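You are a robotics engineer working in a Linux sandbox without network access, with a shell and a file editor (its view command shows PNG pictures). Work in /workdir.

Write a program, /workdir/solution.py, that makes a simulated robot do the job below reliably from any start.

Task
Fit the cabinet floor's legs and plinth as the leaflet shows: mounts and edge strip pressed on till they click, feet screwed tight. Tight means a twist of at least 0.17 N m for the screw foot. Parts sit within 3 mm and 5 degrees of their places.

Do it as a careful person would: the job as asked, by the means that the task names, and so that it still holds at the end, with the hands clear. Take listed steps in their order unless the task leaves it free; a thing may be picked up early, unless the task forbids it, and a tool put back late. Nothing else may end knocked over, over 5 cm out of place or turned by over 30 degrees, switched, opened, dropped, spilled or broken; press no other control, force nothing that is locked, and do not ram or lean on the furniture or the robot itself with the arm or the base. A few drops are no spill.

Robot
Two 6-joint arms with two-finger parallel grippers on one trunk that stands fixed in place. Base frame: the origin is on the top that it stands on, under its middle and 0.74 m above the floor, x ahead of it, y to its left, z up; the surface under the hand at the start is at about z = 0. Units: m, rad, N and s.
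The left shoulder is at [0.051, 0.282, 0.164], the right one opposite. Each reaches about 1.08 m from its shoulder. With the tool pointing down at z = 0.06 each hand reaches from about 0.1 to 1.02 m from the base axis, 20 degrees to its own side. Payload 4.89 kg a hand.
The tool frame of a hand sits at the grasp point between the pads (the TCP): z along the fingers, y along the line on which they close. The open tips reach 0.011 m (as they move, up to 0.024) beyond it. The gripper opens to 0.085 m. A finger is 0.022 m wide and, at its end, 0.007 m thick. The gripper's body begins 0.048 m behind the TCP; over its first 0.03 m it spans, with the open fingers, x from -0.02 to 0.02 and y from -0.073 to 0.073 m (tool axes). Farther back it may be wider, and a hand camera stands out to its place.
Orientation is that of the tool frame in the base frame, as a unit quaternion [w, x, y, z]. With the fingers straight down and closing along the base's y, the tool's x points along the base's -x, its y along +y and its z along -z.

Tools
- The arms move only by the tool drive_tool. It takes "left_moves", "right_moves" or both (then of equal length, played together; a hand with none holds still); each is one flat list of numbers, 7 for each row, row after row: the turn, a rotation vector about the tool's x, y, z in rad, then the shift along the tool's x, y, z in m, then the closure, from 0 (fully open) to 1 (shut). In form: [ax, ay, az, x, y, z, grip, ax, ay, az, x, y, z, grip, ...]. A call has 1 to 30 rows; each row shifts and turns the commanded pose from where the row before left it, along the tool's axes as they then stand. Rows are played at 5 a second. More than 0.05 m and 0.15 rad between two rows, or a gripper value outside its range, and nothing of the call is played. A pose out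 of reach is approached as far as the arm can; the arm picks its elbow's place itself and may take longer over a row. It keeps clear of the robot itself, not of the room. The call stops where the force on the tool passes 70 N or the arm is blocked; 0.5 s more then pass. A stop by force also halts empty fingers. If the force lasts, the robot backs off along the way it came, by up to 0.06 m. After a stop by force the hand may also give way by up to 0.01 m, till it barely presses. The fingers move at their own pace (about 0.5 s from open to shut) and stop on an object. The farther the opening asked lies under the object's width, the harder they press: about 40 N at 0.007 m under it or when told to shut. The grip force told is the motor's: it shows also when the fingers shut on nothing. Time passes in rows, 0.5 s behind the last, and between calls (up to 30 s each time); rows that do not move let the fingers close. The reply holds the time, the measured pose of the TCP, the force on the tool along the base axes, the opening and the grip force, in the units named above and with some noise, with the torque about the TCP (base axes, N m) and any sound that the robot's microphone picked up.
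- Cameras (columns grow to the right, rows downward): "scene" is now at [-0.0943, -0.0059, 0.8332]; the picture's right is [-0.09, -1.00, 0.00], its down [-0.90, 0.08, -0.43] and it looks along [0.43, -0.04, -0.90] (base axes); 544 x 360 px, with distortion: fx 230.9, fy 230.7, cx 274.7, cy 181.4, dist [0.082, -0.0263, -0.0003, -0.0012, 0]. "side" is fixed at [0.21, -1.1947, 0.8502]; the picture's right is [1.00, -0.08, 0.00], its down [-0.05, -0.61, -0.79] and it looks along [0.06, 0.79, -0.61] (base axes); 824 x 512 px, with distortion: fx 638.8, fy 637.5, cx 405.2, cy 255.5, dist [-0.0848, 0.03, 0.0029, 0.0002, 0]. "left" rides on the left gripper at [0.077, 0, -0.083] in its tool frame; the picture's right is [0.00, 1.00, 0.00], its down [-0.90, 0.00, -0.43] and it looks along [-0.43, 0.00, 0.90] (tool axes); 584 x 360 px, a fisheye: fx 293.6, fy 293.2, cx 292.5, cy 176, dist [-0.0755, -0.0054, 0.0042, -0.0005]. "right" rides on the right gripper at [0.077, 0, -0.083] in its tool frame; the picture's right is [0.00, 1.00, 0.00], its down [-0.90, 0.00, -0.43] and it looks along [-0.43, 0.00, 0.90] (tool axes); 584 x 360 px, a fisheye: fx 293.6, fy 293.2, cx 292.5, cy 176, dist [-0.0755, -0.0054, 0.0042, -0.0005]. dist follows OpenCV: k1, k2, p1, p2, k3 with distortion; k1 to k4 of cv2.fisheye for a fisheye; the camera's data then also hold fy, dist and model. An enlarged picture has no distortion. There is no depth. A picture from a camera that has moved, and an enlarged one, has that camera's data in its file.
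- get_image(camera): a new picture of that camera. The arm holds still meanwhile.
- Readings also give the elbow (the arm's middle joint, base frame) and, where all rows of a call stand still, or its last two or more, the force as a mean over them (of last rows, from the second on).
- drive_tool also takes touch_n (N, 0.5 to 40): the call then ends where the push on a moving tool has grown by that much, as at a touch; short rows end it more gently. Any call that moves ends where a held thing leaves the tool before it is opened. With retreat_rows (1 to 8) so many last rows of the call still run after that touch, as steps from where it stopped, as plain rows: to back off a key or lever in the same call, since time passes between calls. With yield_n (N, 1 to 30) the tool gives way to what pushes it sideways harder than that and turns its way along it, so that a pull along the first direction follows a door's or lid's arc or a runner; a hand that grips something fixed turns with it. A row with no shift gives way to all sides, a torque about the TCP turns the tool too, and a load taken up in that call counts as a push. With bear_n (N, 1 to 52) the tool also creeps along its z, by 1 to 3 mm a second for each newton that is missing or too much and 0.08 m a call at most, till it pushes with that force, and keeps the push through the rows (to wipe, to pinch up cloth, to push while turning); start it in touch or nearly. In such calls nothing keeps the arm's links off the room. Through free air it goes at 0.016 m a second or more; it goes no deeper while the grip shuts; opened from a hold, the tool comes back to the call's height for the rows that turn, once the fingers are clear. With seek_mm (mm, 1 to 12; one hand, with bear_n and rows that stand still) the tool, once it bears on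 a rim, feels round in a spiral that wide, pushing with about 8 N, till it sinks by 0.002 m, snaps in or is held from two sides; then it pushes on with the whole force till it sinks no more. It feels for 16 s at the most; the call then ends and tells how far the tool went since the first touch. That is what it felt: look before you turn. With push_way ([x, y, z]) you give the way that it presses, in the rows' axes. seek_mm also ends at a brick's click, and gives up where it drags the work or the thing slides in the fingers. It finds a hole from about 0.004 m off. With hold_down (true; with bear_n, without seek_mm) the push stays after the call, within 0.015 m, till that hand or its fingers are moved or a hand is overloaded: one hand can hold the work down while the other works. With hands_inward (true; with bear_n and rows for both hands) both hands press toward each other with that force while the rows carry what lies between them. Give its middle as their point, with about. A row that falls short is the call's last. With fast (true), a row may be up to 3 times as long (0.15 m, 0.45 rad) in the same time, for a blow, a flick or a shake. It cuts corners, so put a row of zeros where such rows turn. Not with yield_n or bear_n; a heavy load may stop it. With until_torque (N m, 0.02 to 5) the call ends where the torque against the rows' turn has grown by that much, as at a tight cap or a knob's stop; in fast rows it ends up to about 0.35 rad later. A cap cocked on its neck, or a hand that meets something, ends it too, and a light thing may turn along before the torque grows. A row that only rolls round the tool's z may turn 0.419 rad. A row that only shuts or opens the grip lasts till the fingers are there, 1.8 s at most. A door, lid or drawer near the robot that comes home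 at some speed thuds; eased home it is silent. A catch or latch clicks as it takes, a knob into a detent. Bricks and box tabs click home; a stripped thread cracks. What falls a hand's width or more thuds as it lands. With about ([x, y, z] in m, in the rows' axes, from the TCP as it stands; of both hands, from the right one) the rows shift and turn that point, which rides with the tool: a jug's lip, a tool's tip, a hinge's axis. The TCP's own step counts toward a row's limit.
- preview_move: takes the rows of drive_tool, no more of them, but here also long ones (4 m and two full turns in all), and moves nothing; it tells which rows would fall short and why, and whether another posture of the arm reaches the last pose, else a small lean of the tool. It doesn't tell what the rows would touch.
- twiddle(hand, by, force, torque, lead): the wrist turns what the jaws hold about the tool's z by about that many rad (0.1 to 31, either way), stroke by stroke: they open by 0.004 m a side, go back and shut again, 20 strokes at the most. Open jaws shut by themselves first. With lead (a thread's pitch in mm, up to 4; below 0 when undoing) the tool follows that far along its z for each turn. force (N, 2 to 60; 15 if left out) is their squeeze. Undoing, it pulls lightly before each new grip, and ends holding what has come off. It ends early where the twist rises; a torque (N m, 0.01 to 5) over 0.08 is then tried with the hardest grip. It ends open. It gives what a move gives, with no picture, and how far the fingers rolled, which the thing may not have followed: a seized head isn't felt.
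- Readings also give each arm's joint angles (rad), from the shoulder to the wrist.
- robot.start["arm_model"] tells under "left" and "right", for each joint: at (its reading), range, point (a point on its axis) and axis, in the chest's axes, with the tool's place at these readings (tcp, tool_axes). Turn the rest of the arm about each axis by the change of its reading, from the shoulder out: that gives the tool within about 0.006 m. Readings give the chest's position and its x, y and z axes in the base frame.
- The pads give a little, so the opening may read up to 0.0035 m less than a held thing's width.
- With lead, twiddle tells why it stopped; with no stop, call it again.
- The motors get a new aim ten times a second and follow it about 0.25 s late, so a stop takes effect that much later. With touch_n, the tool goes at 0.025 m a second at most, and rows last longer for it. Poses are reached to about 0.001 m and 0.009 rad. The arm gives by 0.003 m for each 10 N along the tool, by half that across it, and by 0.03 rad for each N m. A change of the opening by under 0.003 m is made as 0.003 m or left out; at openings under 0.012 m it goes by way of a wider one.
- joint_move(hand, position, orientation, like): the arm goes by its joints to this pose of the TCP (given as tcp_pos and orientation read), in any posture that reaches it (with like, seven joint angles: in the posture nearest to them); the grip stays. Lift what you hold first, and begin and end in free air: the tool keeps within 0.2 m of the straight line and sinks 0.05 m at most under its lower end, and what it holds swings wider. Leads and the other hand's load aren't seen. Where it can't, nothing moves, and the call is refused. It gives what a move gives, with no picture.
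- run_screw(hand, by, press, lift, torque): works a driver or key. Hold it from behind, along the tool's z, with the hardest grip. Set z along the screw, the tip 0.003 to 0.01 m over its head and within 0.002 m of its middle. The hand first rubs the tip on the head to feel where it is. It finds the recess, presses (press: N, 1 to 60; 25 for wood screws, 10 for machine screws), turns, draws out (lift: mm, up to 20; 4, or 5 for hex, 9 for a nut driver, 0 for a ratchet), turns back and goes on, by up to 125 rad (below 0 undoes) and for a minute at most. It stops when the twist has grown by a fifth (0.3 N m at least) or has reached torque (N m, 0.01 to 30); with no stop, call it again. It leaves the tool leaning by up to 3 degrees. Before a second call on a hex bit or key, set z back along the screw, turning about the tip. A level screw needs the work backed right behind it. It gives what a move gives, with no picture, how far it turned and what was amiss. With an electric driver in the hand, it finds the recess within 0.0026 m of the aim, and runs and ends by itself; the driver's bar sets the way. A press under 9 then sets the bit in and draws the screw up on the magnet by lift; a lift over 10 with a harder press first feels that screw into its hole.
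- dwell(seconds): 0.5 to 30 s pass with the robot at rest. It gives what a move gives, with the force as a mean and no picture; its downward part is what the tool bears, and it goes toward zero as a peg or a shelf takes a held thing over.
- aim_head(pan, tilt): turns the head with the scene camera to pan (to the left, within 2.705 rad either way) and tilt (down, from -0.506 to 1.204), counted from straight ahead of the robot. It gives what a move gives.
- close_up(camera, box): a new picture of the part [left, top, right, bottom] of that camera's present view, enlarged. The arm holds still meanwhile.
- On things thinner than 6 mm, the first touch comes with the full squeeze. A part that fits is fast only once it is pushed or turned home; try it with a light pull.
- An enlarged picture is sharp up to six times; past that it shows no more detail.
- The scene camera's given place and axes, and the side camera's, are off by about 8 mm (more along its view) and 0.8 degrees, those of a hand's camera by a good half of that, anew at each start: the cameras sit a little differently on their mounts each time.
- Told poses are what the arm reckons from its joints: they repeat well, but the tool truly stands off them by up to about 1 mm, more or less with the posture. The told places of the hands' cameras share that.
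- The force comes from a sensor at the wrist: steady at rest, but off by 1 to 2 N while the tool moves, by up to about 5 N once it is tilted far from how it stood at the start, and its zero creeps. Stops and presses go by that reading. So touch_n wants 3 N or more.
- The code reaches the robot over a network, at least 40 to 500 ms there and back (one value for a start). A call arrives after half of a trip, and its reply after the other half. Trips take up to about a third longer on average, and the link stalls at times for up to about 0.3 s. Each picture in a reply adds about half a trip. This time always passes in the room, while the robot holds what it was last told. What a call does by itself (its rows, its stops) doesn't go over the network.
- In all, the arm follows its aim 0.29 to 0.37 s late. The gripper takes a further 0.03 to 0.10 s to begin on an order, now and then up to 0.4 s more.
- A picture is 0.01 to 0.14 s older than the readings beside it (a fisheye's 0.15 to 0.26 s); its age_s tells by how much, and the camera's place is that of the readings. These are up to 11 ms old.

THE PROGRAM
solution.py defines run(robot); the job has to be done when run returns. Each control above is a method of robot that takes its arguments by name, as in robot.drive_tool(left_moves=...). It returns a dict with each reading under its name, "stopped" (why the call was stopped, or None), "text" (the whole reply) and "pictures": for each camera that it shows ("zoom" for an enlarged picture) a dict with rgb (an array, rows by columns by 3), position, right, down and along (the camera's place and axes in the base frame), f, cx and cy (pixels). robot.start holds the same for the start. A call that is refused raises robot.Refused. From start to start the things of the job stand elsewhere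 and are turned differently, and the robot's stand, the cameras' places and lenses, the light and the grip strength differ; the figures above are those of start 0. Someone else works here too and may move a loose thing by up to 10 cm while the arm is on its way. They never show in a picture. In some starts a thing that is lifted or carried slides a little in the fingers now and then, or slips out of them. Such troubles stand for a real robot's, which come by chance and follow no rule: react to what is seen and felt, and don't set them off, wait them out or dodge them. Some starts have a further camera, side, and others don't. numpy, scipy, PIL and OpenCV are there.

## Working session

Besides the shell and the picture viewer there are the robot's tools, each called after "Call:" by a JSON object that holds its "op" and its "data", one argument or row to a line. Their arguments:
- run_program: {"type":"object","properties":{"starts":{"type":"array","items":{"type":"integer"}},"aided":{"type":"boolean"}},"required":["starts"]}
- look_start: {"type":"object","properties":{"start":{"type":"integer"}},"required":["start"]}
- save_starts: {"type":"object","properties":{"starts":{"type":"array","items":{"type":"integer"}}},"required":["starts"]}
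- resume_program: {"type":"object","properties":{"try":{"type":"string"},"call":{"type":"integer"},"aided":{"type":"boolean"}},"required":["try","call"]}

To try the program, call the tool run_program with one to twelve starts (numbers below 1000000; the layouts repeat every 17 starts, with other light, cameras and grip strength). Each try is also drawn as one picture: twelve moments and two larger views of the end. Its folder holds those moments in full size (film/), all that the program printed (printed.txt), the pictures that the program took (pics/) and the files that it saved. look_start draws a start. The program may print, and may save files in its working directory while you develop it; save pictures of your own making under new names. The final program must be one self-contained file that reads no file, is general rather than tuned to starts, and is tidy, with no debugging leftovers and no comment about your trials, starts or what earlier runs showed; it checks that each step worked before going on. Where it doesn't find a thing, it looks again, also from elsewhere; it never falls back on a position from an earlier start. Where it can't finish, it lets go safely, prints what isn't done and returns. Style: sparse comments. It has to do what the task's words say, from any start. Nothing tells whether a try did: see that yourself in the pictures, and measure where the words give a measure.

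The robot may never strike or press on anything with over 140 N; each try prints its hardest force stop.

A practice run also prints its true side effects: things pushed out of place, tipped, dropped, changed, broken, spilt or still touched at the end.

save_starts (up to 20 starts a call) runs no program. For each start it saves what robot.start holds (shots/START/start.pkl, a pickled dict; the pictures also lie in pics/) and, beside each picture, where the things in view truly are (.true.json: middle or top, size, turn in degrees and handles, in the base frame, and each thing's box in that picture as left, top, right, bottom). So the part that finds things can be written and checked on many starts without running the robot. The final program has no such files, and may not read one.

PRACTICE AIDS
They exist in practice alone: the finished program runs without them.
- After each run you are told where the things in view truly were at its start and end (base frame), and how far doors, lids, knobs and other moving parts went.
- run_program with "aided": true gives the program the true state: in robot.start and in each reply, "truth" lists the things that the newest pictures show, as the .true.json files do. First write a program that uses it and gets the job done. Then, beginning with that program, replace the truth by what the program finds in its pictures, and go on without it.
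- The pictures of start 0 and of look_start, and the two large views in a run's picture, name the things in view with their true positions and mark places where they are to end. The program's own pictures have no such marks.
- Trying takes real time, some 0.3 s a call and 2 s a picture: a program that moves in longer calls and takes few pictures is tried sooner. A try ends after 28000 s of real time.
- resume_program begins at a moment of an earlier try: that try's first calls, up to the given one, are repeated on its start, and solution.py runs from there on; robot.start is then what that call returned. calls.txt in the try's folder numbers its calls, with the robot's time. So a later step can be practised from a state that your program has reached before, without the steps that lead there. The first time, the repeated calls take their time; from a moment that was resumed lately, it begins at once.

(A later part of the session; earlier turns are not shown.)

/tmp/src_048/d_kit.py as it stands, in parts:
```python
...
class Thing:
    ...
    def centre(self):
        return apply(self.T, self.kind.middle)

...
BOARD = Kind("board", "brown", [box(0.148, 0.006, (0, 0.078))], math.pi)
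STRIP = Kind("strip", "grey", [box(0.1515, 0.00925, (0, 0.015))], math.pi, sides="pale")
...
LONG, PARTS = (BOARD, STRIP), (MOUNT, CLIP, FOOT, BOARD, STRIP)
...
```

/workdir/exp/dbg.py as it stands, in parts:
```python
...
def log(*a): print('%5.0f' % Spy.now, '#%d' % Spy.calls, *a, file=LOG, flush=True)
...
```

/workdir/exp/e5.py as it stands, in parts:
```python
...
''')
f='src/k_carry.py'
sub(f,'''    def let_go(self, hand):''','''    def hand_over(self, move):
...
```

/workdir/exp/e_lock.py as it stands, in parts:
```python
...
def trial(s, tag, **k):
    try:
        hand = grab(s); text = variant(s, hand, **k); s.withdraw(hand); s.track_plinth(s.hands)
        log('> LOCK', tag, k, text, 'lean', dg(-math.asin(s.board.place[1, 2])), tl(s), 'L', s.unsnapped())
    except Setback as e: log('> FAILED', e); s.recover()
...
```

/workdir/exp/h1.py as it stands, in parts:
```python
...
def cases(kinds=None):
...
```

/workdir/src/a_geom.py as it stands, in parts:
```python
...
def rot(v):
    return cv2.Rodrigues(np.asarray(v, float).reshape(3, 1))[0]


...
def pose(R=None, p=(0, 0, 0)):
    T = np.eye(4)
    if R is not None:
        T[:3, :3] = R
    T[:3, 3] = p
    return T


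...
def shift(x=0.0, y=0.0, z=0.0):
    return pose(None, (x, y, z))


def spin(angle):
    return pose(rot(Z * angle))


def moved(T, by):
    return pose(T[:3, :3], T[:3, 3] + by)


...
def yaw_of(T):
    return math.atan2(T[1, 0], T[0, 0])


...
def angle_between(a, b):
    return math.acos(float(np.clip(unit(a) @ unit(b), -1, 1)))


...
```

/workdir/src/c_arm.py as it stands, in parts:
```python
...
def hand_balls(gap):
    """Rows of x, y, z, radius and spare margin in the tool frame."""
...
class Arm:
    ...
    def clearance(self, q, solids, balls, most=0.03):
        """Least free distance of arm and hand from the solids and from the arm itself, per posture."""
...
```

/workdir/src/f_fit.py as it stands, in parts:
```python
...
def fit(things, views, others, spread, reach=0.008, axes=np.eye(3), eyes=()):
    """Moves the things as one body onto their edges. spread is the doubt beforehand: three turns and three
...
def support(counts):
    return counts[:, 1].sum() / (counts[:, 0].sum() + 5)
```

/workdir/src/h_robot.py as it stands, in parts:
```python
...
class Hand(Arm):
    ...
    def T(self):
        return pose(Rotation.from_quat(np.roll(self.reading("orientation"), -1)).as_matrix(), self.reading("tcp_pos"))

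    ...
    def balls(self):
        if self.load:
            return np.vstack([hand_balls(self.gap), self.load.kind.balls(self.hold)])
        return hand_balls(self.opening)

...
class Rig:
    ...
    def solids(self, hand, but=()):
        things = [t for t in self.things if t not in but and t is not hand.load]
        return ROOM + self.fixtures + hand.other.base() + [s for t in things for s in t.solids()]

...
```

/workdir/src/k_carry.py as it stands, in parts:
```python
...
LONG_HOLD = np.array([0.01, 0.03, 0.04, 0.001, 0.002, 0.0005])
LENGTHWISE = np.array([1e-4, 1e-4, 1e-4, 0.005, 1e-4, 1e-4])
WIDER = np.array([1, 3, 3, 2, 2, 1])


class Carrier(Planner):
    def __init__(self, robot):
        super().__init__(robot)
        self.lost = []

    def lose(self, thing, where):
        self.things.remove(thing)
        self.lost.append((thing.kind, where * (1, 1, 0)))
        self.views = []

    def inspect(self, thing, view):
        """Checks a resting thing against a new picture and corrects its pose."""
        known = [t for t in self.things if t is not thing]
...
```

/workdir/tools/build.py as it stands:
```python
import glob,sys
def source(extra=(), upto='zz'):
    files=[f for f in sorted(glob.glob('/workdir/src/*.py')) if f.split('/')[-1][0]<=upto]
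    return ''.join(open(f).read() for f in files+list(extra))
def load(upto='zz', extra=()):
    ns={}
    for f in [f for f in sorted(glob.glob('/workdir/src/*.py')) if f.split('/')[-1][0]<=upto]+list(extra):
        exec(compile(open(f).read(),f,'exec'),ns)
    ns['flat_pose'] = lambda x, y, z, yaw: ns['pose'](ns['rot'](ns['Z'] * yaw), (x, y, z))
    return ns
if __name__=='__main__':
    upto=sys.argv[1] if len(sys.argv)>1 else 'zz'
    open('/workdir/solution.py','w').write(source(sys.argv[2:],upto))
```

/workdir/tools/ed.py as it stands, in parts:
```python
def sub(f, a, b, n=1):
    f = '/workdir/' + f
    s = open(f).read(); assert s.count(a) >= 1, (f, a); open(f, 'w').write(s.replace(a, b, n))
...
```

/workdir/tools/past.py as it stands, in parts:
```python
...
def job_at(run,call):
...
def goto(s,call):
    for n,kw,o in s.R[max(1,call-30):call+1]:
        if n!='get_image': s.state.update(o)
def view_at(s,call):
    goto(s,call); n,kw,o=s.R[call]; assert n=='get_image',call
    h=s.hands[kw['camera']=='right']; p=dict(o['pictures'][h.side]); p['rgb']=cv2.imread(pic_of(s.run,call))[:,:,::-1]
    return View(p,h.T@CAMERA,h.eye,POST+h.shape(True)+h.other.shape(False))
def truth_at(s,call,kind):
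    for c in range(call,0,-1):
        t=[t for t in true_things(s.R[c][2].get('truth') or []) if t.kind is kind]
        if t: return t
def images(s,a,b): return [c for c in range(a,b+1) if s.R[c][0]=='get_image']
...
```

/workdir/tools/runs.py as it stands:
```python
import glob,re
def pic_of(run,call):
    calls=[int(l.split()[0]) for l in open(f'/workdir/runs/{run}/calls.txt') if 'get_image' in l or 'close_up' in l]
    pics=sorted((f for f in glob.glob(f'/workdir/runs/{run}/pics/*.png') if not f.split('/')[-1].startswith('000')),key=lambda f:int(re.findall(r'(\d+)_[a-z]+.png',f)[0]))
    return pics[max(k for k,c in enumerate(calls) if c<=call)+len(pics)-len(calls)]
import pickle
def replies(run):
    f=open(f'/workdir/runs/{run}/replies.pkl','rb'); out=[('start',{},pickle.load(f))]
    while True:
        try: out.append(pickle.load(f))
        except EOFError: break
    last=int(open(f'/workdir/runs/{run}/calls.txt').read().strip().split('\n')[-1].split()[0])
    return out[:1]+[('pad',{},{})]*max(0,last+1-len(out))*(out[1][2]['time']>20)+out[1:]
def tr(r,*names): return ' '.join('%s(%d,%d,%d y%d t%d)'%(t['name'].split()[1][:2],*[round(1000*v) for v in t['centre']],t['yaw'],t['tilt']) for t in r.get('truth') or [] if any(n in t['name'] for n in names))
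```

```bash
cd /workdir && cat tools/ed.py && sed -n 1,40p tools/dev.py && grep -n "STAND_OFF *=\|LIFT *=\|STAND_OFF," src/*.py | head -5 && grep -h cpu runs/050_*/log.txt | head -12; cat src/j_plan.py
```

```text
def sub(f, a, b, n=1):
    f = '/workdir/' + f
    s = open(f).read(); assert s.count(a) >= 1, (f, a); open(f, 'w').write(s.replace(a, b, n))
def swap(f, name, new, indent='    '):
    """replace a whole def by new text"""
    indent = " " * indent if isinstance(indent, int) else indent; import re
    f = '/workdir/' + f; s = open(f).read()
    m = re.search(r'^%sdef %s\(.*?(?=^\n*(?:%s\S|\S)(?<!\)))' % (indent, name, indent), s, re.S | re.M)
    lines = s.split('\n'); i = next(k for k, l in enumerate(lines) if l.startswith('%sdef %s(' % (indent, name)))
    j = i + 1
    while j < len(lines) and (not lines[j].strip() or lines[j].startswith(indent + ' ')): j += 1
    while not lines[j - 1].strip(): j -= 1
    if not new.strip(): j += 1
    open(f, 'w').write('\n'.join(lines[:i] + (new.strip('\n').split('\n') if new.strip() else []) + lines[j:]))
import sys,os; sys.path[:0]=['/workdir/tools']
from data import *
from mont import mont
import build; globals().update(build.load())
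from lay import truth
KINDS={'cabinet':PANEL,'leg mount':MOUNT,'plinth clip':CLIP,'screw foot':FOOT,'plinth board':BOARD,'plinth edge':STRIP}
def true_things(tr):
    out=[]
    for t in tr:
        for k,K in KINDS.items():
            if t['name'].startswith(k):
                T=flat_pose(*t['centre'],math.radians(t['yaw']))@pose(tipped(t['tilt']))@shift(*-K.middle)
                if not any(o.kind is K and np.linalg.norm(o.centre()-t['centre'])<0.012 for o in out): out.append(Thing(K,T))
    return out
def robot_mask(arms,q,side,gap=FULL_GAP):
    out=[capsule((0,0,0),(-0.1,0,0.85),0.045),capsule((0,0,0.01),(0,0,0.08),0.05)]
    for s,a in arms.items():
        T,links=a.links(q[s])
        out+=[capsule(p[0],r[0],rad*0.85) for p,r,rad in links[:9 if s!=side else 6]]+[capsule(a.shoulder*(1,1,0.1),a.shoulder,0.065)]
        b=ROUGH_HAND if s!=side else hand_balls(gap)
        out+=[Solid(T[0]@shift(*r[:3]),(0,0,0),grow=r[3]) for r in b if r[0]<0.04 or s!=side]
    return out
def survey_views(n,d):
    st=pickle.load(open(f'/workdir/shots/{n%17}/start.pkl','rb')); arms={s:Arm(s,st) for s in('left','right')}; eyes={s:Eye() for s in arms}
    V=[View(p,eyes[p['side']],robot_mask(arms,p['q'],p['side'])) for p in d['views']]
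    for v,p in zip(V,d['views']): v.tag=p['tag']
    return V,eyes
def draw(v,things,others=(),z=1,mask=True):
    im=v.rgb/256.; op=v.maps['open']/255.
    if mask: im=im*(1-(1-op[...,None])*np.array([0.5,0.5,0]))+(1-op[...,None])*np.array([0,0,50])
    im=cv2.resize(np.clip(im,0,255).astype(np.uint8),None,fx=z,fy=z,interpolation=cv2.INTER_CUBIC)
    for t in things:
        pts,n=outline(t,v,list(others)+[s for o in things if o is not t for s in o.solids()])
        for u in (v.project(pts)+0.5)*z-0.5: cv2.circle(im,np.int32(u*8),7,(0,255,0) if t.kind.colour in('dark','red','brown') else (255,0,255),-1,cv2.LINE_AA,3)
    return im
def calibrated(n,d):
    st=pickle.load(open(f'/workdir/shots/{n%17}/start.pkl','rb')); arms={s:Arm(s,st) for s in('left','right')}; eyes={s:Eye() for s in arms}
    for s,T in pickle.load(open('/workdir/exp/eyes.pkl','rb'))[n].items(): eyes[s].T=T
    V=[View(p,eyes[p['side']],robot_mask(arms,p['q'],p['side'])) for p in d['views']]
    for v,p in zip(V,d['views']): v.tag=p['tag']
src/j_plan.py:90:STAND_OFF, LIFT = 0.07, 0.08
src/j_plan.py:102:        for back, up in (0, 0), (0.02, 0), (0, 0.025), (0.045, 0), (0, rise / 2), (STAND_OFF, 0), (0, rise):
 3032 #1379 cpu 143.826469349
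 1014 #530 cpu 66.007020682
 1309 #613 cpu 122.374493872
 1277 #565 cpu 94.690025615
 1248 #551 cpu 102.874189441
 1281 #559 cpu 86.596992091
 1129 #520 cpu 66.454716941
 1482 #640 cpu 190.760282836
 1500 #635 cpu 112.528619219
 1041 #518 cpu 132.874766754
 1204 #550 cpu 124.37975714
 1228 #578 cpu 136.946694605


# ---------------------------------------------------------------- choosing grasps

class Grasps:
    """Tool poses in a thing's frame, all of one width, that keep the hand off the rest of the thing."""

    def __init__(self, kind, width, specs, axes=np.eye(3), seats=True):
        poses, costs = [], []
        for point, across, lean, depth, cost in specs:
            closing = heading(math.radians(across))
            closing, approach = axes @ closing, axes @ rot(closing * math.radians(lean)) @ -Z
            for flip in 1, -1:
                poses.append(pose(frame(approach, flip * closing), point - approach * (tip_reach(width) - depth)))
                costs.append(cost)
        T, keep = np.array(poses), True
        for back, spare in (0, 0.003), (0.012, 0.006), (0.024, 0.006), (0.04, 0.006):
            balls = hand_balls(width + spare)
            pts = (balls[:, :3] - back * Z) @ T[:, :3, :3].transpose(0, 2, 1) + T[:, None, :3, 3]
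            keep &= gaps(kind.solids, pts, balls[:, 3], 0.002).min(1) > 0
        self.width, self.T, self.cost, self.seats = width, T[keep], np.array(costs)[keep], seats


def corner_drop(lean, depth=0.009):
    """How far a leaning fingertip's corner lies beyond the point that is gripped."""
    return depth * abs(math.cos(math.radians(lean))) + 0.011 * abs(math.sin(math.radians(lean)))


def grasp_table():
    """Grasps by kind; those that cannot seat a part only serve to get it out of a tight place."""
    around, skew = range(0, 360, 10), lambda a: abs(math.sin(math.radians(a)))
    along = [(x, lean) for x in np.arange(-0.12, 0.13, 0.03) for lean in (0, 20, -20, 35, -35, 50, -50)]
    aside = [(x, 12 * abs(x)) for x in (-0.12, -0.09, -0.062, 0.062, 0.09, 0.12)]
    on_tube = (0.022, 0.009, 0), (0.034, 0.009, 0.1), (0.043, 0.009, 0.3), (0.02, 0.005, 0.4), (0.034, 0.005, 0.5)
    return {
        MOUNT: [Grasps(MOUNT, 0.034, [((0, 0, 0.0055 + corner_drop(lean)), a, lean, 0.009, 0.3 * skew(a))
                                      for a in around for lean in (0, 15, 28, 38, 46, 54, 62)]),
                Grasps(MOUNT, 0.034, [((0, 0, z), a, lean, depth, cost + 0.5 * skew(a)) for a in around
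                                      for lean in range(65, 150, 10) for z, depth, cost in on_tube], seats=False),
                Grasps(MOUNT, 0.058, [((0, y, z), a, lean, 0.005, 1) for a in (0, 180) for lean in range(35, 160, 10)
                                      for y in (-0.008, 0, 0.008) for z in (-0.002, 0.006)], seats=False),
                Grasps(MOUNT, 0.061, [((x, 0, 0.0195), 90, lean, 0.007, 1.5) for x in (-0.0145, 0.0145)
                                      for lean in range(0, 360, 10)], tipped(90), False),
                Grasps(MOUNT, 0.01, [((x, 0, -0.0065), a, lean, depth, 2 - 100 * depth) for x in (-0.016, 0.016)
                                     for a in around for lean in (150, 160, 170, 180) for depth in (0.0015, 0.003)],
                       seats=False)],
        CLIP: [Grasps(CLIP, 0.044, [((0, 0, min(0.004 + corner_drop(lean), 0.016)), a, lean, 0.009, 0.2 * skew(a))
                                    for a in around for lean in (0, 15, 30, 40, 50)]),
               Grasps(CLIP, 0.044, [((0, 0, 0.011), a, lean, 0.005, 0.5 + skew(a)) for a in around
                                    for lean in range(60, 181, 10)], seats=False),
               Grasps(CLIP, 0.022, [((0, 0, 0.011), 90, lean, -0.008, 0.6) for lean in range(60, 301, 10)],
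                      tipped(90), False),
               Grasps(CLIP, 0.0715, [((0, -0.0138, 0.016), a, lean, 0.007, 0.8) for a in (90, 270)
                                     for lean in range(0, 181, 15)], seats=False),
               Grasps(CLIP, 0.024, [((0, y, 0.018), a, lean, 0.007, 1) for a in (0, 180) for y in (-0.038, -0.052)
                                    for lean in range(0, 181, 15)], seats=False)],
        FOOT: [Grasps(FOOT, 0.0516, [((0, 0, 0.05), a, lean, 0.013, 0.6 * (lean > 0)) for a in around
                                     for lean in (0, 15, 28, 36, 43, 50, 57, 64)]),
               Grasps(FOOT, 0.034, [((0, 0, 0.039 - corner_drop(lean)), a, lean, 0.009, 0.5) for a in around
                                    for lean in (*range(60, 130, 9), 131, 134, 137, 160, 180)], seats=False),
               Grasps(FOOT, 0.012, [(0.022 * heading(math.radians(a - 90)) + 0.05 * Z, 90, a, 0.003, 2)
                                    for a in around], tipped(90), False)],
        BOARD: [Grasps(BOARD, 0.012, [((x, 0, 0.064), 90, lean, 0.012, 12 * abs(x)) for x, lean in along]),
                Grasps(BOARD, 0.078, [((x, 0, 0.039), 90, lean, 0.003, cost) for x, cost in aside
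                                      for lean in (0, 180)], tipped(90), False)],
        STRIP: [Grasps(STRIP, 0.0188, [((x, 0, 0.0035 + corner_drop(lean, 0.006)), 90, lean, 0.006, 12 * abs(x))
                                      for x, lean in along]),
                Grasps(STRIP, 0.0188, [((x, 0, 0.0075), 90, 180, 0.004, cost) for x, cost in aside], seats=False),
                Grasps(STRIP, 0.015, [((x, 0, 0.0075), 90, lean, 0.0055, cost) for x, cost in aside
                                      for lean in (0, 180)], tipped(90), False)],
    }


class Move:
    """One carry: a hand takes a thing in a grasp and brings it to a target pose, where a sequel may take over."""

    def __init__(self, cost, hand, thing, grasp, width, opening, target):
        self.cost, self.hand, self.thing, self.grasp = cost, hand, thing, grasp
        self.width, self.opening, self.target = width, min(opening, FULL_GAP), target
        self.final, self.sequel = True, None


def awkwardness(T):
    """Grows as the tool leans and as its camera sinks to the bench."""
    lean = np.arccos(np.clip(-T[..., 2, 2], -1, 1))
    barred = np.where(lean > np.where(T[..., 2, 3] > 0.19, 1.65, 1.15), np.inf, 0)
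    return lean ** 2 + 1.2 * np.maximum(0.45 - T[..., 2, :3] @ unit(CAMERA[:3, 3]), 0) + barred


STAND_OFF, LIFT = 0.07, 0.08


class Planner(Bench):
    def __init__(self, robot):
        super().__init__(robot)
        self.grasps = grasp_table()

    def tightness(self, hand, T, rise, solids, opening):
        """A cost for each tool pose, from the room along the ways in and up; infinite where there is none."""
        balls, first = hand_balls(opening), hand.solve(T)
        least = np.where(np.isnan(first[:, 0]), -1, 0.012)
        for back, up in (0, 0), (0.02, 0), (0, 0.025), (0.045, 0), (0, rise / 2), (STAND_OFF, 0), (0, rise):
            live = np.flatnonzero(least > 0.0015)
            P = T[live].copy()
            P[:, :3, 3] += up * Z - back * P[:, :3, 2]
            q = hand.solve(P)
            free = hand.clearance(q, solids, balls, 0.012)
            least[live] = np.minimum(least[live], np.where(np.abs(q - first[live]).max(1) < 1, free, -1))
        return np.where(least > 0.0015, 0.003 / np.maximum(least, 0.0015), np.inf)

    def holds(self, hand, thing, family, poses, costs, rise, spare=0.008):
        """Adds to each grasp's cost that of holding the thing so at each pose; only the cheapest are checked."""
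        T = np.array(poses)[:, None] @ family.T
        cost = costs + awkwardness(T)
        for failure in hand.failures:
            alike = (T[..., :3, :3] * failure[:3, :3]).sum((-1, -2)) > 2.8
            cost += 1.5 * (alike & (np.linalg.norm(T[..., :3, 3] - failure[:3, 3], axis=-1) < 0.02))
        live = np.isfinite(cost)
        q = hand.solve(T[live])
        unwinding = (3 - hand.sign * q[:, 5]) * (thing.kind is FOOT and rise > LIFT)
        effort = 0.03 * np.abs(q - hand.q).sum(1) + 0.1 * unwinding
        cost[live] += np.nan_to_num(effort, nan=np.inf)
        cost[cost.argsort(1).argsort(1) >= max(900 // len(T), 5)] = np.inf
        live = np.isfinite(cost)
        cost[live] += self.tightness(hand, T[live], rise, self.solids(hand, [thing]), family.width + spare)
        return cost

    def families(self, thing, seating):
        families = [family for family in self.grasps[thing.kind] if family.seats or not seating]
        return [(hand, family) for hand in self.hands for family in families]

    def moves(self, thing, targets, rise, seating):
        """For each target pose, the best way to carry the thing there in one grasp, or None."""
        best, spares = [None] * len(targets), (0.014, 0.007)
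        for hand, family in self.families(thing, seating):
            picks = np.vstack([self.holds(hand, thing, family, [thing.T], family.cost + 0.006 / spare, LIFT, spare)
                               for spare in spares])
            costs = self.holds(hand, thing, family, targets, picks.min(0), rise)
            for n, (k, cost) in enumerate(zip(costs.argmin(1), costs.min(1))):
                if cost < (best[n].cost if best[n] else np.inf):
                    opening = family.width + spares[picks[:, k].argmin()]
                    best[n] = Move(cost, hand, thing, family.T[k], family.width, opening, targets[n])
        return best

    def free_poses(self, thing, rests):
        """Poses in which a thing would lie clear of all else on the bench, at the roomiest places."""
        grid, size = level_grid((0.42, 0, 0.012), 0.02, (12, 34)).reshape(-1, 3), thing.kind.radius
        solids = self.blockers([thing]) + self.fixtures + [s for hand in self.hands for s in hand.base()]
        room = np.minimum(gaps(solids, grid, most=0.12), -self.top.distance(grid) - 0.03)
        worth, poses = np.where(room > min(size, 0.05) + 0.015, room + 0.1 - 0.05 * np.abs(grid[:, 1]), -1), []
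        while len(poses) < 72 * len(rests) and worth.max() > 0:
            spot = grid[worth.argmax()]
            worth[np.linalg.norm(grid - spot, axis=1) < 0.12] = -1
            for T in (moved(spin(k * math.pi / 6) @ rest, spot * (1, 1, 0)) for rest in rests for k in range(12)):
                pts = thing.kind.balls(T)[:, :3]
                if size < 0.05 or min(gaps(solids, pts).min(), -self.top.distance(pts).max() - 0.01) > 0.02:
                    poses.append(T)
        return poses

    def detour(self, thing, targets, rise, coming=()):
        """A move that sets the thing down where it is easier to carry to a target, past things still to come."""
        for rests in thing.kind.stable, [thing.kind.resting(thing.T[:3, :3])]:
            poses = self.free_poses(thing, rests)
            moves = [m for m in self.moves(thing, poses, LIFT, False) if m] if poses else []
            if moves:
                break
        else:
            return None
        onward, present = np.array([20 - 5 * m.target[2, 2] for m in moves]), self.things
        self.things = [*present, *coming]
        for hand, family in self.families(thing, True) if targets else []:
            costs = self.holds(hand, thing, family, targets, family.cost + 0.4, rise).min(0)
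            costs = self.holds(hand, thing, family, [m.target for m in moves], costs, LIFT, 0.014)
            onward = np.minimum(onward, costs.min(1))
        self.things = present
        for move, rest in zip(moves, onward):
            move.cost, move.final = move.cost + rest, False
        return min(moves, key=lambda m: m.cost)

    def relay(self, thing, targets, rise):
        """A move that lifts a long thing which has fallen over, for the other hand to take it by its top."""
        kind, seating, options = thing.kind, self.grasps[thing.kind][0], []
        places = [(x, y, z) for x in (0.3, 0.42) for y in (-0.25, 0, 0.25) for z in (0.22, 0.32)]
        poses = [moved(spin(k * math.pi / 2) @ kind.resting(tipped(roll)), place)
                 for place in places for k in range(4) for roll in (-90, -45, 45, 90)]
        exposure = np.array([2 * T[2, 3] - np.linalg.norm((T - self.panel.T)[:2, 3]) for T in poses])
        for hand, family in self.families(thing, False):
            picks = self.holds(hand, thing, family, [thing.T], family.cost, LIFT, 0.012)[0]
            if not family.seats and np.isfinite(picks).any():
                ends = self.holds(hand.other, thing, seating, targets, seating.cost, rise)
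                gives = self.holds(hand, thing, family, poses, picks, 0) + exposure[:, None]
                costs = gives[:, :, None] + self.holds(hand.other, thing, seating, poses, ends.min(0), 0)[:, None]
                costs[:, np.abs(family.T[:, None, 0, 3] - seating.T[:, 0, 3]) < 0.055] = np.inf
                options += [(costs[n, g, k], hand, family, poses[n], family.T[g], seating.T[k], ends[:, k].argmin())
                            for n, g, k in np.argwhere(np.isfinite(costs))]
        for cost, hand, family, T, give, take, end in sorted(options, key=lambda o: o[0])[:300]:
            own, other = (h.solve([T @ grasp @ shift(z=-back) for back in (0, STAND_OFF / 2, STAND_OFF)])
                          for h, grasp in ((hand, give), (hand.other, take)))
            room = hand.other.clearance(other, hand.body(own[0]) + hand.body(own[2]), hand_balls(0.04))
            if room.min() > 0.005 and room[2] > 0.025:
                move = Move(cost, hand, thing, give, family.width, family.width + 0.012, T)
                move.sequel = Move(0, hand.other, thing, take, seating.width, seating.width + 0.02, targets[end])
                return move
        return None

    def plan(self, things, targets, rise):
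        """The next move toward bringing one of the things to one of the targets."""
        if things[0].kind in LONG and things[0].T[2, 2] < 0.7:
            return self.relay(things[0], targets, rise)
        moves = [m for thing in things for m in self.moves(thing, targets, rise, True) if m]
        for thing in things:
            if min([m.cost for m in moves if m.final] + [m.cost - 3 for m in moves if not m.final], default=9) > 3.5:
                moves += filter(None, [self.detour(thing, targets, rise)])
        return min(moves, key=lambda m: m.cost, default=None)
```

```bash
cd /workdir && cp -r src /tmp/src_050 && python - <<'E'
import sys; sys.path.insert(0,'tools')
from ed import *
s=open('src/f_fit.py').read()
s+='''

LENGTHWISE = np.array([1e-4, 1e-4, 1e-4, 0.005, 1e-4, 1e-4])


def find_ends(things, views, others):
    """Moves long things along their length onto their ends; a far shift is believed only if it shows clearly."""
    axes, trials = things[0].T[:3, :3], []
    for far in 0.018 * np.arange(-6, 7):
        body = [Thing(t.kind, moved(t.T, far * axes[:, 0])) for t in things]
        sought, found = fit(body, views, others, LENGTHWISE, 0.012, axes).sum(0)
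        trials.append((2 * found - sought - 12 * bool(far), body))
    for thing, seen in zip(things, max(trials, key=lambda trial: trial[0])[1]):
        thing.T = seen.T
    return trials
'''
open('src/f_fit.py','w').write(s)
sub('src/k_carry.py','LENGTHWISE = np.array([1e-4, 1e-4, 1e-4, 0.005, 1e-4, 1e-4])\n','')
E
cat > exp/r8.py <<'E'
"""lengthwise search on past pictures: python exp/r8.py RUN..."""
import sys,re,time; sys.path.insert(0,'/workdir/tools')
from past import *
out=[]
for run in sys.argv[1:]:
    kind=None; cases=[]
    for line in open(f'/workdir/runs/{run}/log.txt'):
        m=re.match(r' *\d+ #(\d+) (\w+) (.*)',line)
        if not m: continue
        c,n,rest=int(m[1]),m[2],m[3]
        if n=='next_move' and 'NONE' not in rest: kind={'strip':STRIP,'board':BOARD}.get(rest.split()[1]); first=True
        if n=='inspect' and kind and first: cases.append((c,n,kind)); first=False
        if n=='check_hold' and kind and (not cases or cases[-1][1]!='check_hold'): cases.append((c,n,kind))
        if n=='track_plinth' and 'SETBACK' not in rest: cases.append((c,n,BOARD))
    for c,n,kind in cases:
        s=job_at(run,c)
        if n=='inspect': calls=images(s,c-8,c)[-1:]
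        elif n=='check_hold': calls=images(s,c-1,c)
        else: calls=images(s,c-12,c)[-2:]
        V=[view_at(s,k) for k in calls]; goto(s,c)
        tr=truth_at(s,c,kind)
        if not tr: continue
        tr=tr[0]; others=[t for t in s.things if t.kind not in LONG]
        body=[tr]
        if n=='track_plinth':
            st=truth_at(s,c,STRIP)
            if st and abs(st[0].centre()[2]-0.102)<0.004 and np.linalg.norm(st[0].centre()-tr.centre())<0.05: body.append(st[0])
        elif kind is STRIP: others+=truth_at(s,c,BOARD)
        B=[x for t in others for x in t.solids()]
        # the tilt's sign is not told: try both
        best=None
        for sign in 1,-1:
            b=[]
            for t in body:
                tilt=angle_between(t.T[:3,2],Z); b.append(Thing(t.kind,shift(*t.centre())@spin(yaw_of(tr.T))@pose(rot(X*sign*tilt))@shift(*-t.kind.middle)))
            sc=support(fit(b,V,B,np.array([.02,.01,.01,.001,.001,.001]),0.004))
            if best is None or sc>best[0]: best=sc,b
        sc,body=best; ax=body[0].T[:3,0]; res=[]; t0=time.process_time()
        for d in 0,0.008,-0.02,0.035,-0.06,0.09:
            b=[Thing(t.kind,moved(t.T,d*ax)) for t in body]; trials=find_ends(b,V,B)
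            res.append((b[0].centre()-tr.centre())@ax)
            if d==0: sc0=np.array([t[0] for t in trials]); margin=sc0[6]-np.delete(sc0,[5,6,7]).max()
        print(run,c,n[:7],kind.name,len(V),len(body),'%.2f'%sc,'margin %d'%margin,np.round(np.array(res)*1000).astype(int),'%.1fs'%((time.process_time()-t0)/6),flush=True)
E
export OMP_NUM_THREADS=1; (python exp/r8.py 050_start87 050_start88 050_start89 050_start90 > /tmp/r8a.txt 2>&1 &) ; timeout 550 python exp/r8.py 050_start91 050_start92 050_start93 050_start94 > /tmp/r8b.txt 2>&1; sleep 20; cat /tmp/r8a.txt /tmp/r8b.txt
```

```text
050_start87 461 inspect board 1 1 0.86 margin 12 [  0   8 -20  39 -59 -18] 0.2s
050_start87 471 check_h board 2 1 0.83 margin 96 [0 0 0 0 0 0] 0.3s
050_start87 485 track_p board 2 1 0.96 margin 142 [-1 -1 -1 -1 -1 -1] 0.4s
050_start87 487 inspect strip 1 1 0.96 margin 38 [0 0 0 0 0 0] 0.1s
050_start87 497 check_h strip 2 1 0.78 margin 21 [0 5 0 0 0 0] 0.3s
050_start87 519 track_p board 2 1 0.94 margin 177 [0 0 0 0 0 0] 0.4s
050_start87 525 check_h strip 2 1 0.50 margin -20 [ 45 116  39  45  38  45] 0.3s
050_start87 541 track_p board 2 1 0.90 margin 173 [ 0  0  0 -1  0 -1] 0.4s
050_start87 547 check_h strip 2 1 0.50 margin -14 [ 72 116  50 108  36  90] 0.3s
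050_start87 565 track_p board 2 1 0.93 margin 183 [0 0 0 0 0 0] 0.4s
050_start87 567 check_h strip 1 1 0.89 margin 18 [ 0  8 -2 35 -6 90] 0.1s
050_start87 599 inspect strip 1 1 0.97 margin 34 [0 0 0 0 0 0] 0.2s
050_start87 611 check_h strip 2 1 0.87 margin 14 [  1   1 -16  37  31   1] 0.2s
050_start87 629 track_p board 2 1 0.12 margin -46 [108 116  88 143  48 198] 0.4s
050_start87 706 track_p board 2 1 0.52 margin 95 [0 0 0 0 0 0] 0.4s
050_start87 719 track_p board 2 1 0.51 margin 64 [0 0 1 1 0 1] 0.3s
050_start87 797 track_p board 2 1 0.51 margin 106 [1 1 1 1 1 1] 0.4s
050_start87 819 track_p board 2 1 0.35 margin 13 [  1   2   1 143   1 193] 0.4s
050_start87 839 track_p board 2 1 0.35 margin 21 [  1   1   0 141   0 197] 0.4s
050_start87 859 track_p board 2 1 0.34 margin 24 [  1   1   0   1   1 194] 0.4s
050_start87 882 track_p board 2 1 0.36 margin 32 [  0   0   0   0   0 195] 0.4s
050_start87 905 track_p board 2 1 0.35 margin 20 [  1   1   1   1   0 197] 0.4s
050_start87 929 track_p board 2 1 0.30 margin 26 [  0   0   0   0   0 182] 0.4s
050_start87 951 track_p board 2 1 0.34 margin 37 [  0   0   0   0   0 161] 0.4s
050_start87 967 track_p board 2 1 0.45 margin 57 [0 1 1 1 0 1] 0.4s
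050_start87 1044 track_p board 2 1 0.45 margin -39 [-86 -86 -86 -73 -62 -20] 0.4s
050_start87 1061 track_p board 2 1 0.46 margin 66 [1 1 1 1 1 0] 0.4s
050_start87 1083 track_p board 2 1 0.46 margin 76 [1 1 1 1 1 1] 0.4s
050_start87 1102 track_p board 2 1 0.47 margin 78 [1 1 2 2 1 1] 0.4s
050_start87 1124 track_p board 2 1 0.47 margin 78 [1 1 1 1 1 1] 0.4s
050_start87 1147 track_p board 2 1 0.46 margin 69 [1 1 1 1 1 1] 0.4s
050_start87 1151 track_p board 2 1 0.47 margin 70 [1 1 1 1 1 1] 0.4s
050_start91 486 inspect board 1 1 0.83 margin 20 [  0   8 -20  35  12   0] 0.2s
050_start91 496 check_h board 2 1 0.93 margin 87 [0 0 0 0 0 0] 0.3s
050_start91 512 track_p board 2 1 0.89 margin 98 [ 0  0 -1 -1 -1  0] 0.4s
050_start91 514 inspect strip 1 1 0.97 margin 21 [ 0  1  0 35  0  0] 0.2s
050_start91 524 check_h strip 2 1 0.89 margin 51 [0 0 0 0 0 0] 0.3s
050_start91 550 track_p board 2 2 0.82 margin 111 [1 1 1 1 1 1] 0.7s
050_start92 474 inspect board 1 1 0.84 margin 26 [ 0  1  0  0 -1  0] 0.2s
050_start92 484 check_h board 2 1 0.91 margin 67 [0 0 0 0 1 0] 0.3s
050_start92 496 track_p board 2 1 0.93 margin 99 [0 0 0 0 0 0] 0.5s
050_start92 499 inspect strip 1 1 0.97 margin 21 [ 0  0  0 32  0  0] 0.2s
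050_start92 509 check_h strip 2 1 0.95 margin 42 [0 1 0 0 1 0] 0.3s
050_start92 534 track_p board 2 2 0.96 margin 98 [0 0 0 0 0 0] 0.7s
050_start92 557 track_p board 2 2 0.68 margin 98 [1 1 1 1 0 1] 0.7s
050_start93 427 inspect board 1 1 0.90 margin 31 [-1  0 -1 -1 -1 -1] 0.2s
050_start93 437 check_h board 2 1 0.92 margin 122 [0 0 0 0 0 0] 0.3s
050_start93 451 track_p board 2 1 0.92 margin 101 [0 0 0 0 0 0] 0.4s
050_start93 453 inspect strip 1 1 0.97 margin 28 [0 0 0 0 0 0] 0.2s
050_start93 467 inspect strip 1 1 0.96 margin 37 [ -4   0 -14  -4   0  -4] 0.2s
050_start93 475 check_h strip 2 1 0.96 margin 30 [ 1 10  1  1  1  1] 0.3s
050_start93 519 track_p board 2 2 0.74 margin 131 [1 1 1 1 1 1] 0.7s
050_start94 564 inspect board 1 1 0.77 margin 23 [0 2 0 0 9 0] 0.2s
050_start94 574 check_h board 2 1 0.89 margin 85 [1 1 1 1 1 1] 0.3s
050_start94 586 track_p board 2 1 0.95 margin 118 [0 0 0 0 0 0] 0.4s
050_start94 604 inspect strip 1 1 0.97 margin 32 [0 1 0 0 0 0] 0.2s
050_start94 615 check_h strip 2 1 0.91 margin 37 [1 1 1 1 0 1] 0.3s
050_start94 638 track_p board 2 2 0.73 margin 129 [-1 -1 -1 -1 -1 -1] 0.8s
```

```bash
cd /workdir && sleep 60; tail -n +33 /tmp/r8a.txt; pgrep -f r8.py; export OMP_NUM_THREADS=1; timeout 500 python exp/r8.py 050_start95 050_start96 050_start97 050_start98 2>&1 | grep -v track_p
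```

```text
050_start87 1211 track_p board 2 1 0.50 margin 64 [1 1 1 1 1 1] 0.4s
050_start87 1236 track_p board 2 1 0.29 margin 24 [  1   2   1   1   1 199] 0.4s
050_start87 1249 track_p board 2 1 0.36 margin 2 [ -3 -31 -16 -20 -63 -15] 0.4s
050_start87 1272 track_p board 2 1 0.35 margin 59 [1 1 1 1 1 0] 0.4s
050_start87 1294 track_p board 2 1 0.49 margin 93 [1 1 1 1 1 0] 0.5s
050_start87 1320 track_p board 2 1 0.34 margin 67 [0 0 0 0 0 0] 0.4s
050_start87 1342 track_p board 2 1 0.43 margin 73 [0 0 0 0 0 0] 0.4s
050_start87 1362 track_p board 2 1 0.35 margin 64 [0 1 1 1 1 0] 0.5s
050_start88 468 inspect board 1 1 0.85 margin 21 [  0   9 -20  38   0   0] 0.2s
050_start88 478 check_h board 2 1 0.89 margin 110 [0 0 0 0 0 0] 0.3s
050_start88 491 track_p board 2 1 0.94 margin 134 [0 0 0 0 0 0] 0.4s
050_start88 493 inspect strip 1 1 0.97 margin 30 [0 1 0 0 0 0] 0.2s
050_start88 503 check_h strip 2 1 0.86 margin 42 [1 1 1 1 1 1] 0.3s
050_start88 528 track_p board 2 2 0.68 margin 139 [0 0 0 0 0 0] 0.7s
050_start89 547 inspect board 1 1 0.72 margin 18 [  0   1 -20   0   0   0] 0.2s
050_start89 557 check_h board 2 1 0.90 margin 72 [0 0 0 0 0 0] 0.3s
050_start89 572 track_p board 2 1 0.96 margin 111 [1 1 0 1 1 1] 0.4s
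050_start89 575 inspect strip 1 1 0.97 margin 28 [0 0 0 0 1 0] 0.2s
050_start89 585 check_h strip 2 1 0.80 margin 34 [-2 -2 -2 -2 -2 -2] 0.3s
050_start89 611 track_p board 2 2 0.74 margin 106 [0 0 0 0 0 0] 0.8s
050_start90 482 inspect board 1 1 0.74 margin 27 [  0   1 -18 -18   0 -18] 0.2s
050_start90 492 check_h board 2 1 0.93 margin 78 [0 0 0 0 0 0] 0.3s
15835
050_start95 510 inspect board 1 1 0.83 margin 20 [  0   8 -20  33  -6   0] 0.2s
050_start95 520 check_h board 2 1 0.89 margin 73 [1 1 1 1 1 1] 0.2s
050_start95 570 inspect strip 1 1 0.97 margin 21 [  0   8 -20 -19 -24 -18] 0.2s
050_start95 580 check_h strip 2 1 0.90 margin 57 [-1  0 -1 -1 -1 -1] 0.3s
050_start96 456 inspect board 1 1 0.65 margin 24 [  0   8 -20  35   0   0] 0.2s
050_start96 466 check_h board 2 1 0.94 margin 92 [-1  0 -1 -1  0 -1] 0.3s
050_start96 481 inspect strip 1 1 0.97 margin 34 [1 1 0 1 0 1] 0.2s
050_start96 491 check_h strip 2 1 0.90 margin 40 [-1  0 -1 -1 -1 -1] 0.3s
050_start97 488 inspect board 1 1 0.85 margin 14 [  0   8 -20  35  -6 -18] 0.2s
050_start97 499 check_h board 2 1 0.79 margin 90 [1 1 1 1 1 1] 0.3s
050_start97 513 inspect strip 1 1 0.97 margin 23 [0 0 0 0 0 0] 0.2s
050_start97 523 check_h strip 2 1 0.72 margin 37 [  0   2 -18   0   0   0] 0.3s
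050_start98 503 inspect board 1 1 0.87 margin 30 [ 0  0  0  0 -1  0] 0.2s
050_start98 513 check_h board 2 1 0.91 margin 73 [1 1 1 1 1 1] 0.3s
050_start98 539 inspect strip 1 1 0.97 margin 34 [0 0 0 0 0 0] 0.1s
050_start98 550 check_h strip 2 1 0.91 margin 45 [-1 -1 -1 -1 -1 -1] 0.3s
```

```bash
cd /workdir && pkill -f r8.py; tail -22 src/f_fit.py; grep -n "LENGTHWISE" src/*.py; grep -nE "review strip|next_move NONE" runs/049_*/log.txt runs/050_*/log.txt | cut -c1-170 | head -40
```

```text
        for eye, d in zip(eyes, step[6:first].reshape(-1, 6)):
            eye.T = eye.T @ pose(rot(d[:3]), d[3:])
    return counts


def support(counts):
    return counts[:, 1].sum() / (counts[:, 0].sum() + 5)


LENGTHWISE = np.array([1e-4, 1e-4, 1e-4, 0.005, 1e-4, 1e-4])


def find_ends(things, views, others):
    """Moves long things along their length onto their ends; a far shift is believed only if it shows clearly."""
    axes, trials = things[0].T[:3, :3], []
    for far in 0.018 * np.arange(-6, 7):
        body = [Thing(t.kind, moved(t.T, far * axes[:, 0])) for t in things]
        sought, found = fit(body, views, others, LENGTHWISE, 0.012, axes).sum(0)
        trials.append((2 * found - sought - 12 * bool(far), body))
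    for thing, seen in zip(things, max(trials, key=lambda trial: trial[0])[1]):
        thing.T = seen.T
    return trials
src/f_fit.py:96:LENGTHWISE = np.array([1e-4, 1e-4, 1e-4, 0.005, 1e-4, 1e-4])
src/f_fit.py:104:        sought, found = fit(body, views, others, LENGTHWISE, 0.012, axes).sum(0)
src/k_carry.py:138:            fit([thing], views, blockers, LENGTHWISE, 0.012, thing.T[:3, :3])
runs/049_start79/log.txt:66:  346 #135 next_move NONE [5.0s]
runs/049_start79/log.txt:103:  460 #186 review strip True err (-0.1,0.6,0.2) yaw 0.0 tilt 1.0/0 z [-0. -0.  1.] [3.9s]
runs/049_start84/log.txt:129:  524 #231 review strip True err (0.8,1.3,0.8) yaw 0.1 tilt 14.2/0 z [-0.  -0.2  1. ] [4.2s]
runs/049_start84/log.txt:288: 1029 #467 next_move NONE 
runs/049_start84/log.txt:292: 1040 #473 review strip True err (-0.9,0.4,-0.1) yaw 0.1 tilt 0.1/0 z [ 0. -0.  1.] [3.7s]
runs/050_start87/log.txt:376: 1314 #576 review strip True err (0.3,0.2,0.6) yaw -0.0 tilt 14.0/0 z [0.  0.2 1. ] [3.5s]
runs/050_start87/log.txt:378: 1314 #576 next_move NONE 
runs/050_start87/log.txt:382: 1330 #582 review strip True err (-0.4,-0.0,0.8) yaw -0.0 tilt 14.0/0 z [ 0.  -0.2  1. ] [3.5s]
runs/050_start87/log.txt:383: 1330 #582 next_move NONE 
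runs/050_start87/log.txt:387: 1347 #588 review strip True err (0.3,-0.0,1.6) yaw 0.1 tilt 28.2/0 z [ 0.  -0.5  0.9] [3.6s]
runs/050_start87/log.txt:388: 1347 #588 next_move NONE 
runs/050_start87/log.txt:392: 1365 #594 review strip True err (-0.5,-0.1,0.1) yaw 0.1 tilt 0.0/0 z [ 0. -0.  1.] [3.7s]
runs/050_start92/log.txt:7:  130 #43 review strip True err (0.2,-0.1,-0.5) yaw -0.1 tilt 0.2/0 z [0. 0. 1.] 
runs/050_start93/log.txt:292: 1016 #465 review strip True err (1.1,-0.7,-1.2) yaw 0.1 tilt 179.7/180 z [ 0. -0. -1.] [3.6s]
runs/050_start94/log.txt:158:  670 #270 review strip True err (-0.1,0.9,0.2) yaw -0.0 tilt 14.3/0 z [-0.  -0.2  1. ] [3.4s]
runs/050_start94/log.txt:379: 1363 #586 next_move NONE 
runs/050_start94/log.txt:383: 1382 #594 review strip True err (0.9,0.2,0.3) yaw 0.0 tilt 14.0/0 z [-0.   0.2  1. ] [3.8s]
runs/050_start94/log.txt:384: 1382 #594 next_move NONE 
runs/050_start94/log.txt:388: 1400 #601 review strip True err (0.4,-0.2,-0.1) yaw -0.1 tilt 0.1/0 z [-0. -0.  1.] [3.8s]
runs/050_start95/log.txt:65:  339 #133 review strip True err (-1.4,-0.6,0.4) yaw 0.4 tilt 14.2/0 z [0.  0.2 1. ] [4.0s]
runs/050_start95/log.txt:145:  588 #247 review strip True err (0.3,-0.4,0.0) yaw 0.3 tilt 14.2/0 z [-0.  -0.2  1. ] [4.0s]
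runs/050_start95/log.txt:338: 1260 #532 next_move NONE 
runs/050_start95/log.txt:342: 1272 #538 review strip True err (0.2,0.5,0.6) yaw 0.4 tilt 13.5/0 z [-0.  -0.2  1. ] [3.8s]
runs/050_start95/log.txt:343: 1272 #538 next_move NONE 
runs/050_start95/log.txt:347: 1288 #544 review strip True err (0.1,0.5,0.1) yaw 0.4 tilt 12.9/0 z [-0.  -0.2  1. ] [3.7s]
runs/050_start95/log.txt:348: 1288 #544 next_move NONE 
runs/050_start95/log.txt:352: 1305 #550 review strip True err (0.0,0.3,-0.0) yaw 0.4 tilt 12.3/0 z [-0.  -0.2  1. ] [3.6s]
runs/050_start95/log.txt:353: 1305 #550 next_move NONE 
runs/050_start95/log.txt:357: 1321 #556 review strip True err (0.3,0.3,0.3) yaw 0.4 tilt 11.7/0 z [-0.  -0.2  1. ] [3.8s]
runs/050_start95/log.txt:358: 1321 #556 next_move NONE 
runs/050_start95/log.txt:362: 1337 #562 review strip True err (0.2,0.2,-0.3) yaw 0.5 tilt 11.4/0 z [-0.  -0.2  1. ] [3.5s]
runs/050_start95/log.txt:363: 1337 #562 next_move NONE 
runs/050_start95/log.txt:367: 1353 #568 review strip True err (0.1,0.0,-0.6) yaw 0.4 tilt 3.0/0 z [0.  0.1 1. ] [3.5s]
runs/050_start98/log.txt:162:  620 #282 review strip True err (0.3,0.1,0.2) yaw 0.0 tilt 14.1/0 z [-0.  -0.2  1. ] [3.6s]
runs/050_start98/log.txt:329: 1123 #525 next_move NONE 
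runs/050_start98/log.txt:333: 1135 #531 review strip True err (-0.9,0.1,0.2) yaw 0.0 tilt 13.8/0 z [-0.   0.2  1. ] [3.5s]
runs/050_start98/log.txt:334: 1135 #531 next_move NONE 
runs/050_start98/log.txt:338: 1149 #537 review strip True err (-0.2,0.1,-0.6) yaw 0.0 tilt 0.1/0 z [-0.  0.  1.] [3.5s]
```

```bash
cd /workdir && export OMP_NUM_THREADS=1; cat exp/r7.py | head -30; python exp/r7.py 049 050 2>&1 | cut -c1-230 | head -40
```

```text
import sys,glob,re; sys.path[:0]=['/workdir/tools']
from runs import replies
for d in sorted(sum((glob.glob(f'/workdir/runs/{p}_*') for p in sys.argv[1:]),[])):
    run=d.split('/')[-1]; out=[]
    for c,(n,kw,o) in enumerate(replies(run)[1:],1):
        for l in o.get('text','').split('\n'):
            if 'out of reach' in l: out.append('#%d %s'%(c,re.sub(r'out of reach, approached as far as the arm can: |the arm would ','',l)[:120]))
    if out: print(run,len(out)); [print('    ',l) for l in out[:3]]
049_start79 1
     #98 left hand row 12 (row 12: meet the robot's body; short by 0.004 m and 0.0 rad)
049_start80 1
     #379 left hand row 12 (row 12: meet the robot's body; short by 0.004 m and 0.0 rad)
050_start89 12
     #217 left hand row 16 (row 16: meet the other arm; short by 0.003 m and 0.0 rad)
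     #218 left hand row 1 (row 1: meet the robot's body; short by 0.0 m and 0.0 rad)
     #219 left hand row 1 (row 1: meet the robot's body; short by 0.0 m and 0.0 rad)
050_start90 1
     #536 left hand row 1 (row 1: meet the other arm; short by 0.015 m and 0.0 rad)
050_start92 3
     #231 left hand row 15 (row 15: meet the other arm; short by 0.003 m and 0.0 rad)
     #232 left hand row 1 (row 1: meet the robot's body; short by 0.0 m and 0.0 rad)
     #233 left hand row 1 (row 1: meet the robot's body; short by 0.0 m and 0.0 rad)
050_start95 1
     #587 right hand row 6 (row 6: meet the robot's body; short by 0.0 m and 0.0 rad)
```

```bash
cd /workdir && export OMP_NUM_THREADS=1; cat > /tmp/t1.py <<'E'
import sys; sys.path.insert(0,'/workdir/tools')
from past import *
for run,c,side in ('050_start89',217,0),('050_start92',231,0),('050_start90',536,0),('050_start90',535,0):
    s=job_at(run,c); h=s.hands[side]; o=h.other
    print(run,c,'other vs me',o.clearance(o.q,h.body(h.q),o.balls()),'me vs other',h.clearance(h.q,o.body(o.q),hand_balls(h.gap)), np.round(h.T[:3,3],3), np.round(o.T[:3,3],3), s.R[c][1].keys())
E
python /tmp/t1.py; awk '{n=substr($2,2)+0} n>=526 && n<=545' runs/050_start90/log.txt | cut -c1-200
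```

```text
050_start89 217 other vs me [0.008] me vs other [-0.0049] [ 0.391 -0.052  0.062] [ 0.284 -0.024  0.19 ] dict_keys(['left_moves', 'touch_n'])
050_start92 231 other vs me [0.0056] me vs other [-0.006] [ 0.404 -0.042  0.064] [ 0.292 -0.014  0.189] dict_keys(['left_moves', 'touch_n'])
050_start90 536 other vs me [-0.0087] me vs other [-0.0113] [0.238 0.015 0.126] [0.366 0.057 0.3  ] dict_keys(['left_moves'])
050_start90 535 other vs me [-0.0082] me vs other [-0.0106] [0.238 0.016 0.124] [0.366 0.057 0.3  ] dict_keys(['left_moves'])
 1214 #534 straighten F [ 0.6 -0.   3.7] h (-0.3,0.2,66.6) 
 1217 #537 follow_panel True err (0.5,0.2,0.6) yaw -0.2 tilt 0.3/0 at (328.6,50.1,21.6) -90.2 
 1217 #537 fill ======== strip True loose 0 [2.3s]
 1224 #540 look (231.9,50.9,102.9) True 
 1228 #542 look (231.9,50.9,102.9) True 
 1228 #542 follow_panel True err (0.5,0.3,-0.6) yaw -0.3 tilt 0.2/0 at (328.5,50.3,20.4) -90.3 
 1228 #542 track_plinth 0.79 err (-1.0,0.6,-0.4) yaw -0.4 tilt 6.8/7 off (-1.0,0.3,-1.0) lean 6.9 
 1239 #545      l {'touch_n': 6} 13 p (228.0,51.5,117.9) F [-0.9, 1.1, -0.7] T [-0.15, -0.12, 0.04] gap 0.0328 q5 -0.716  
```

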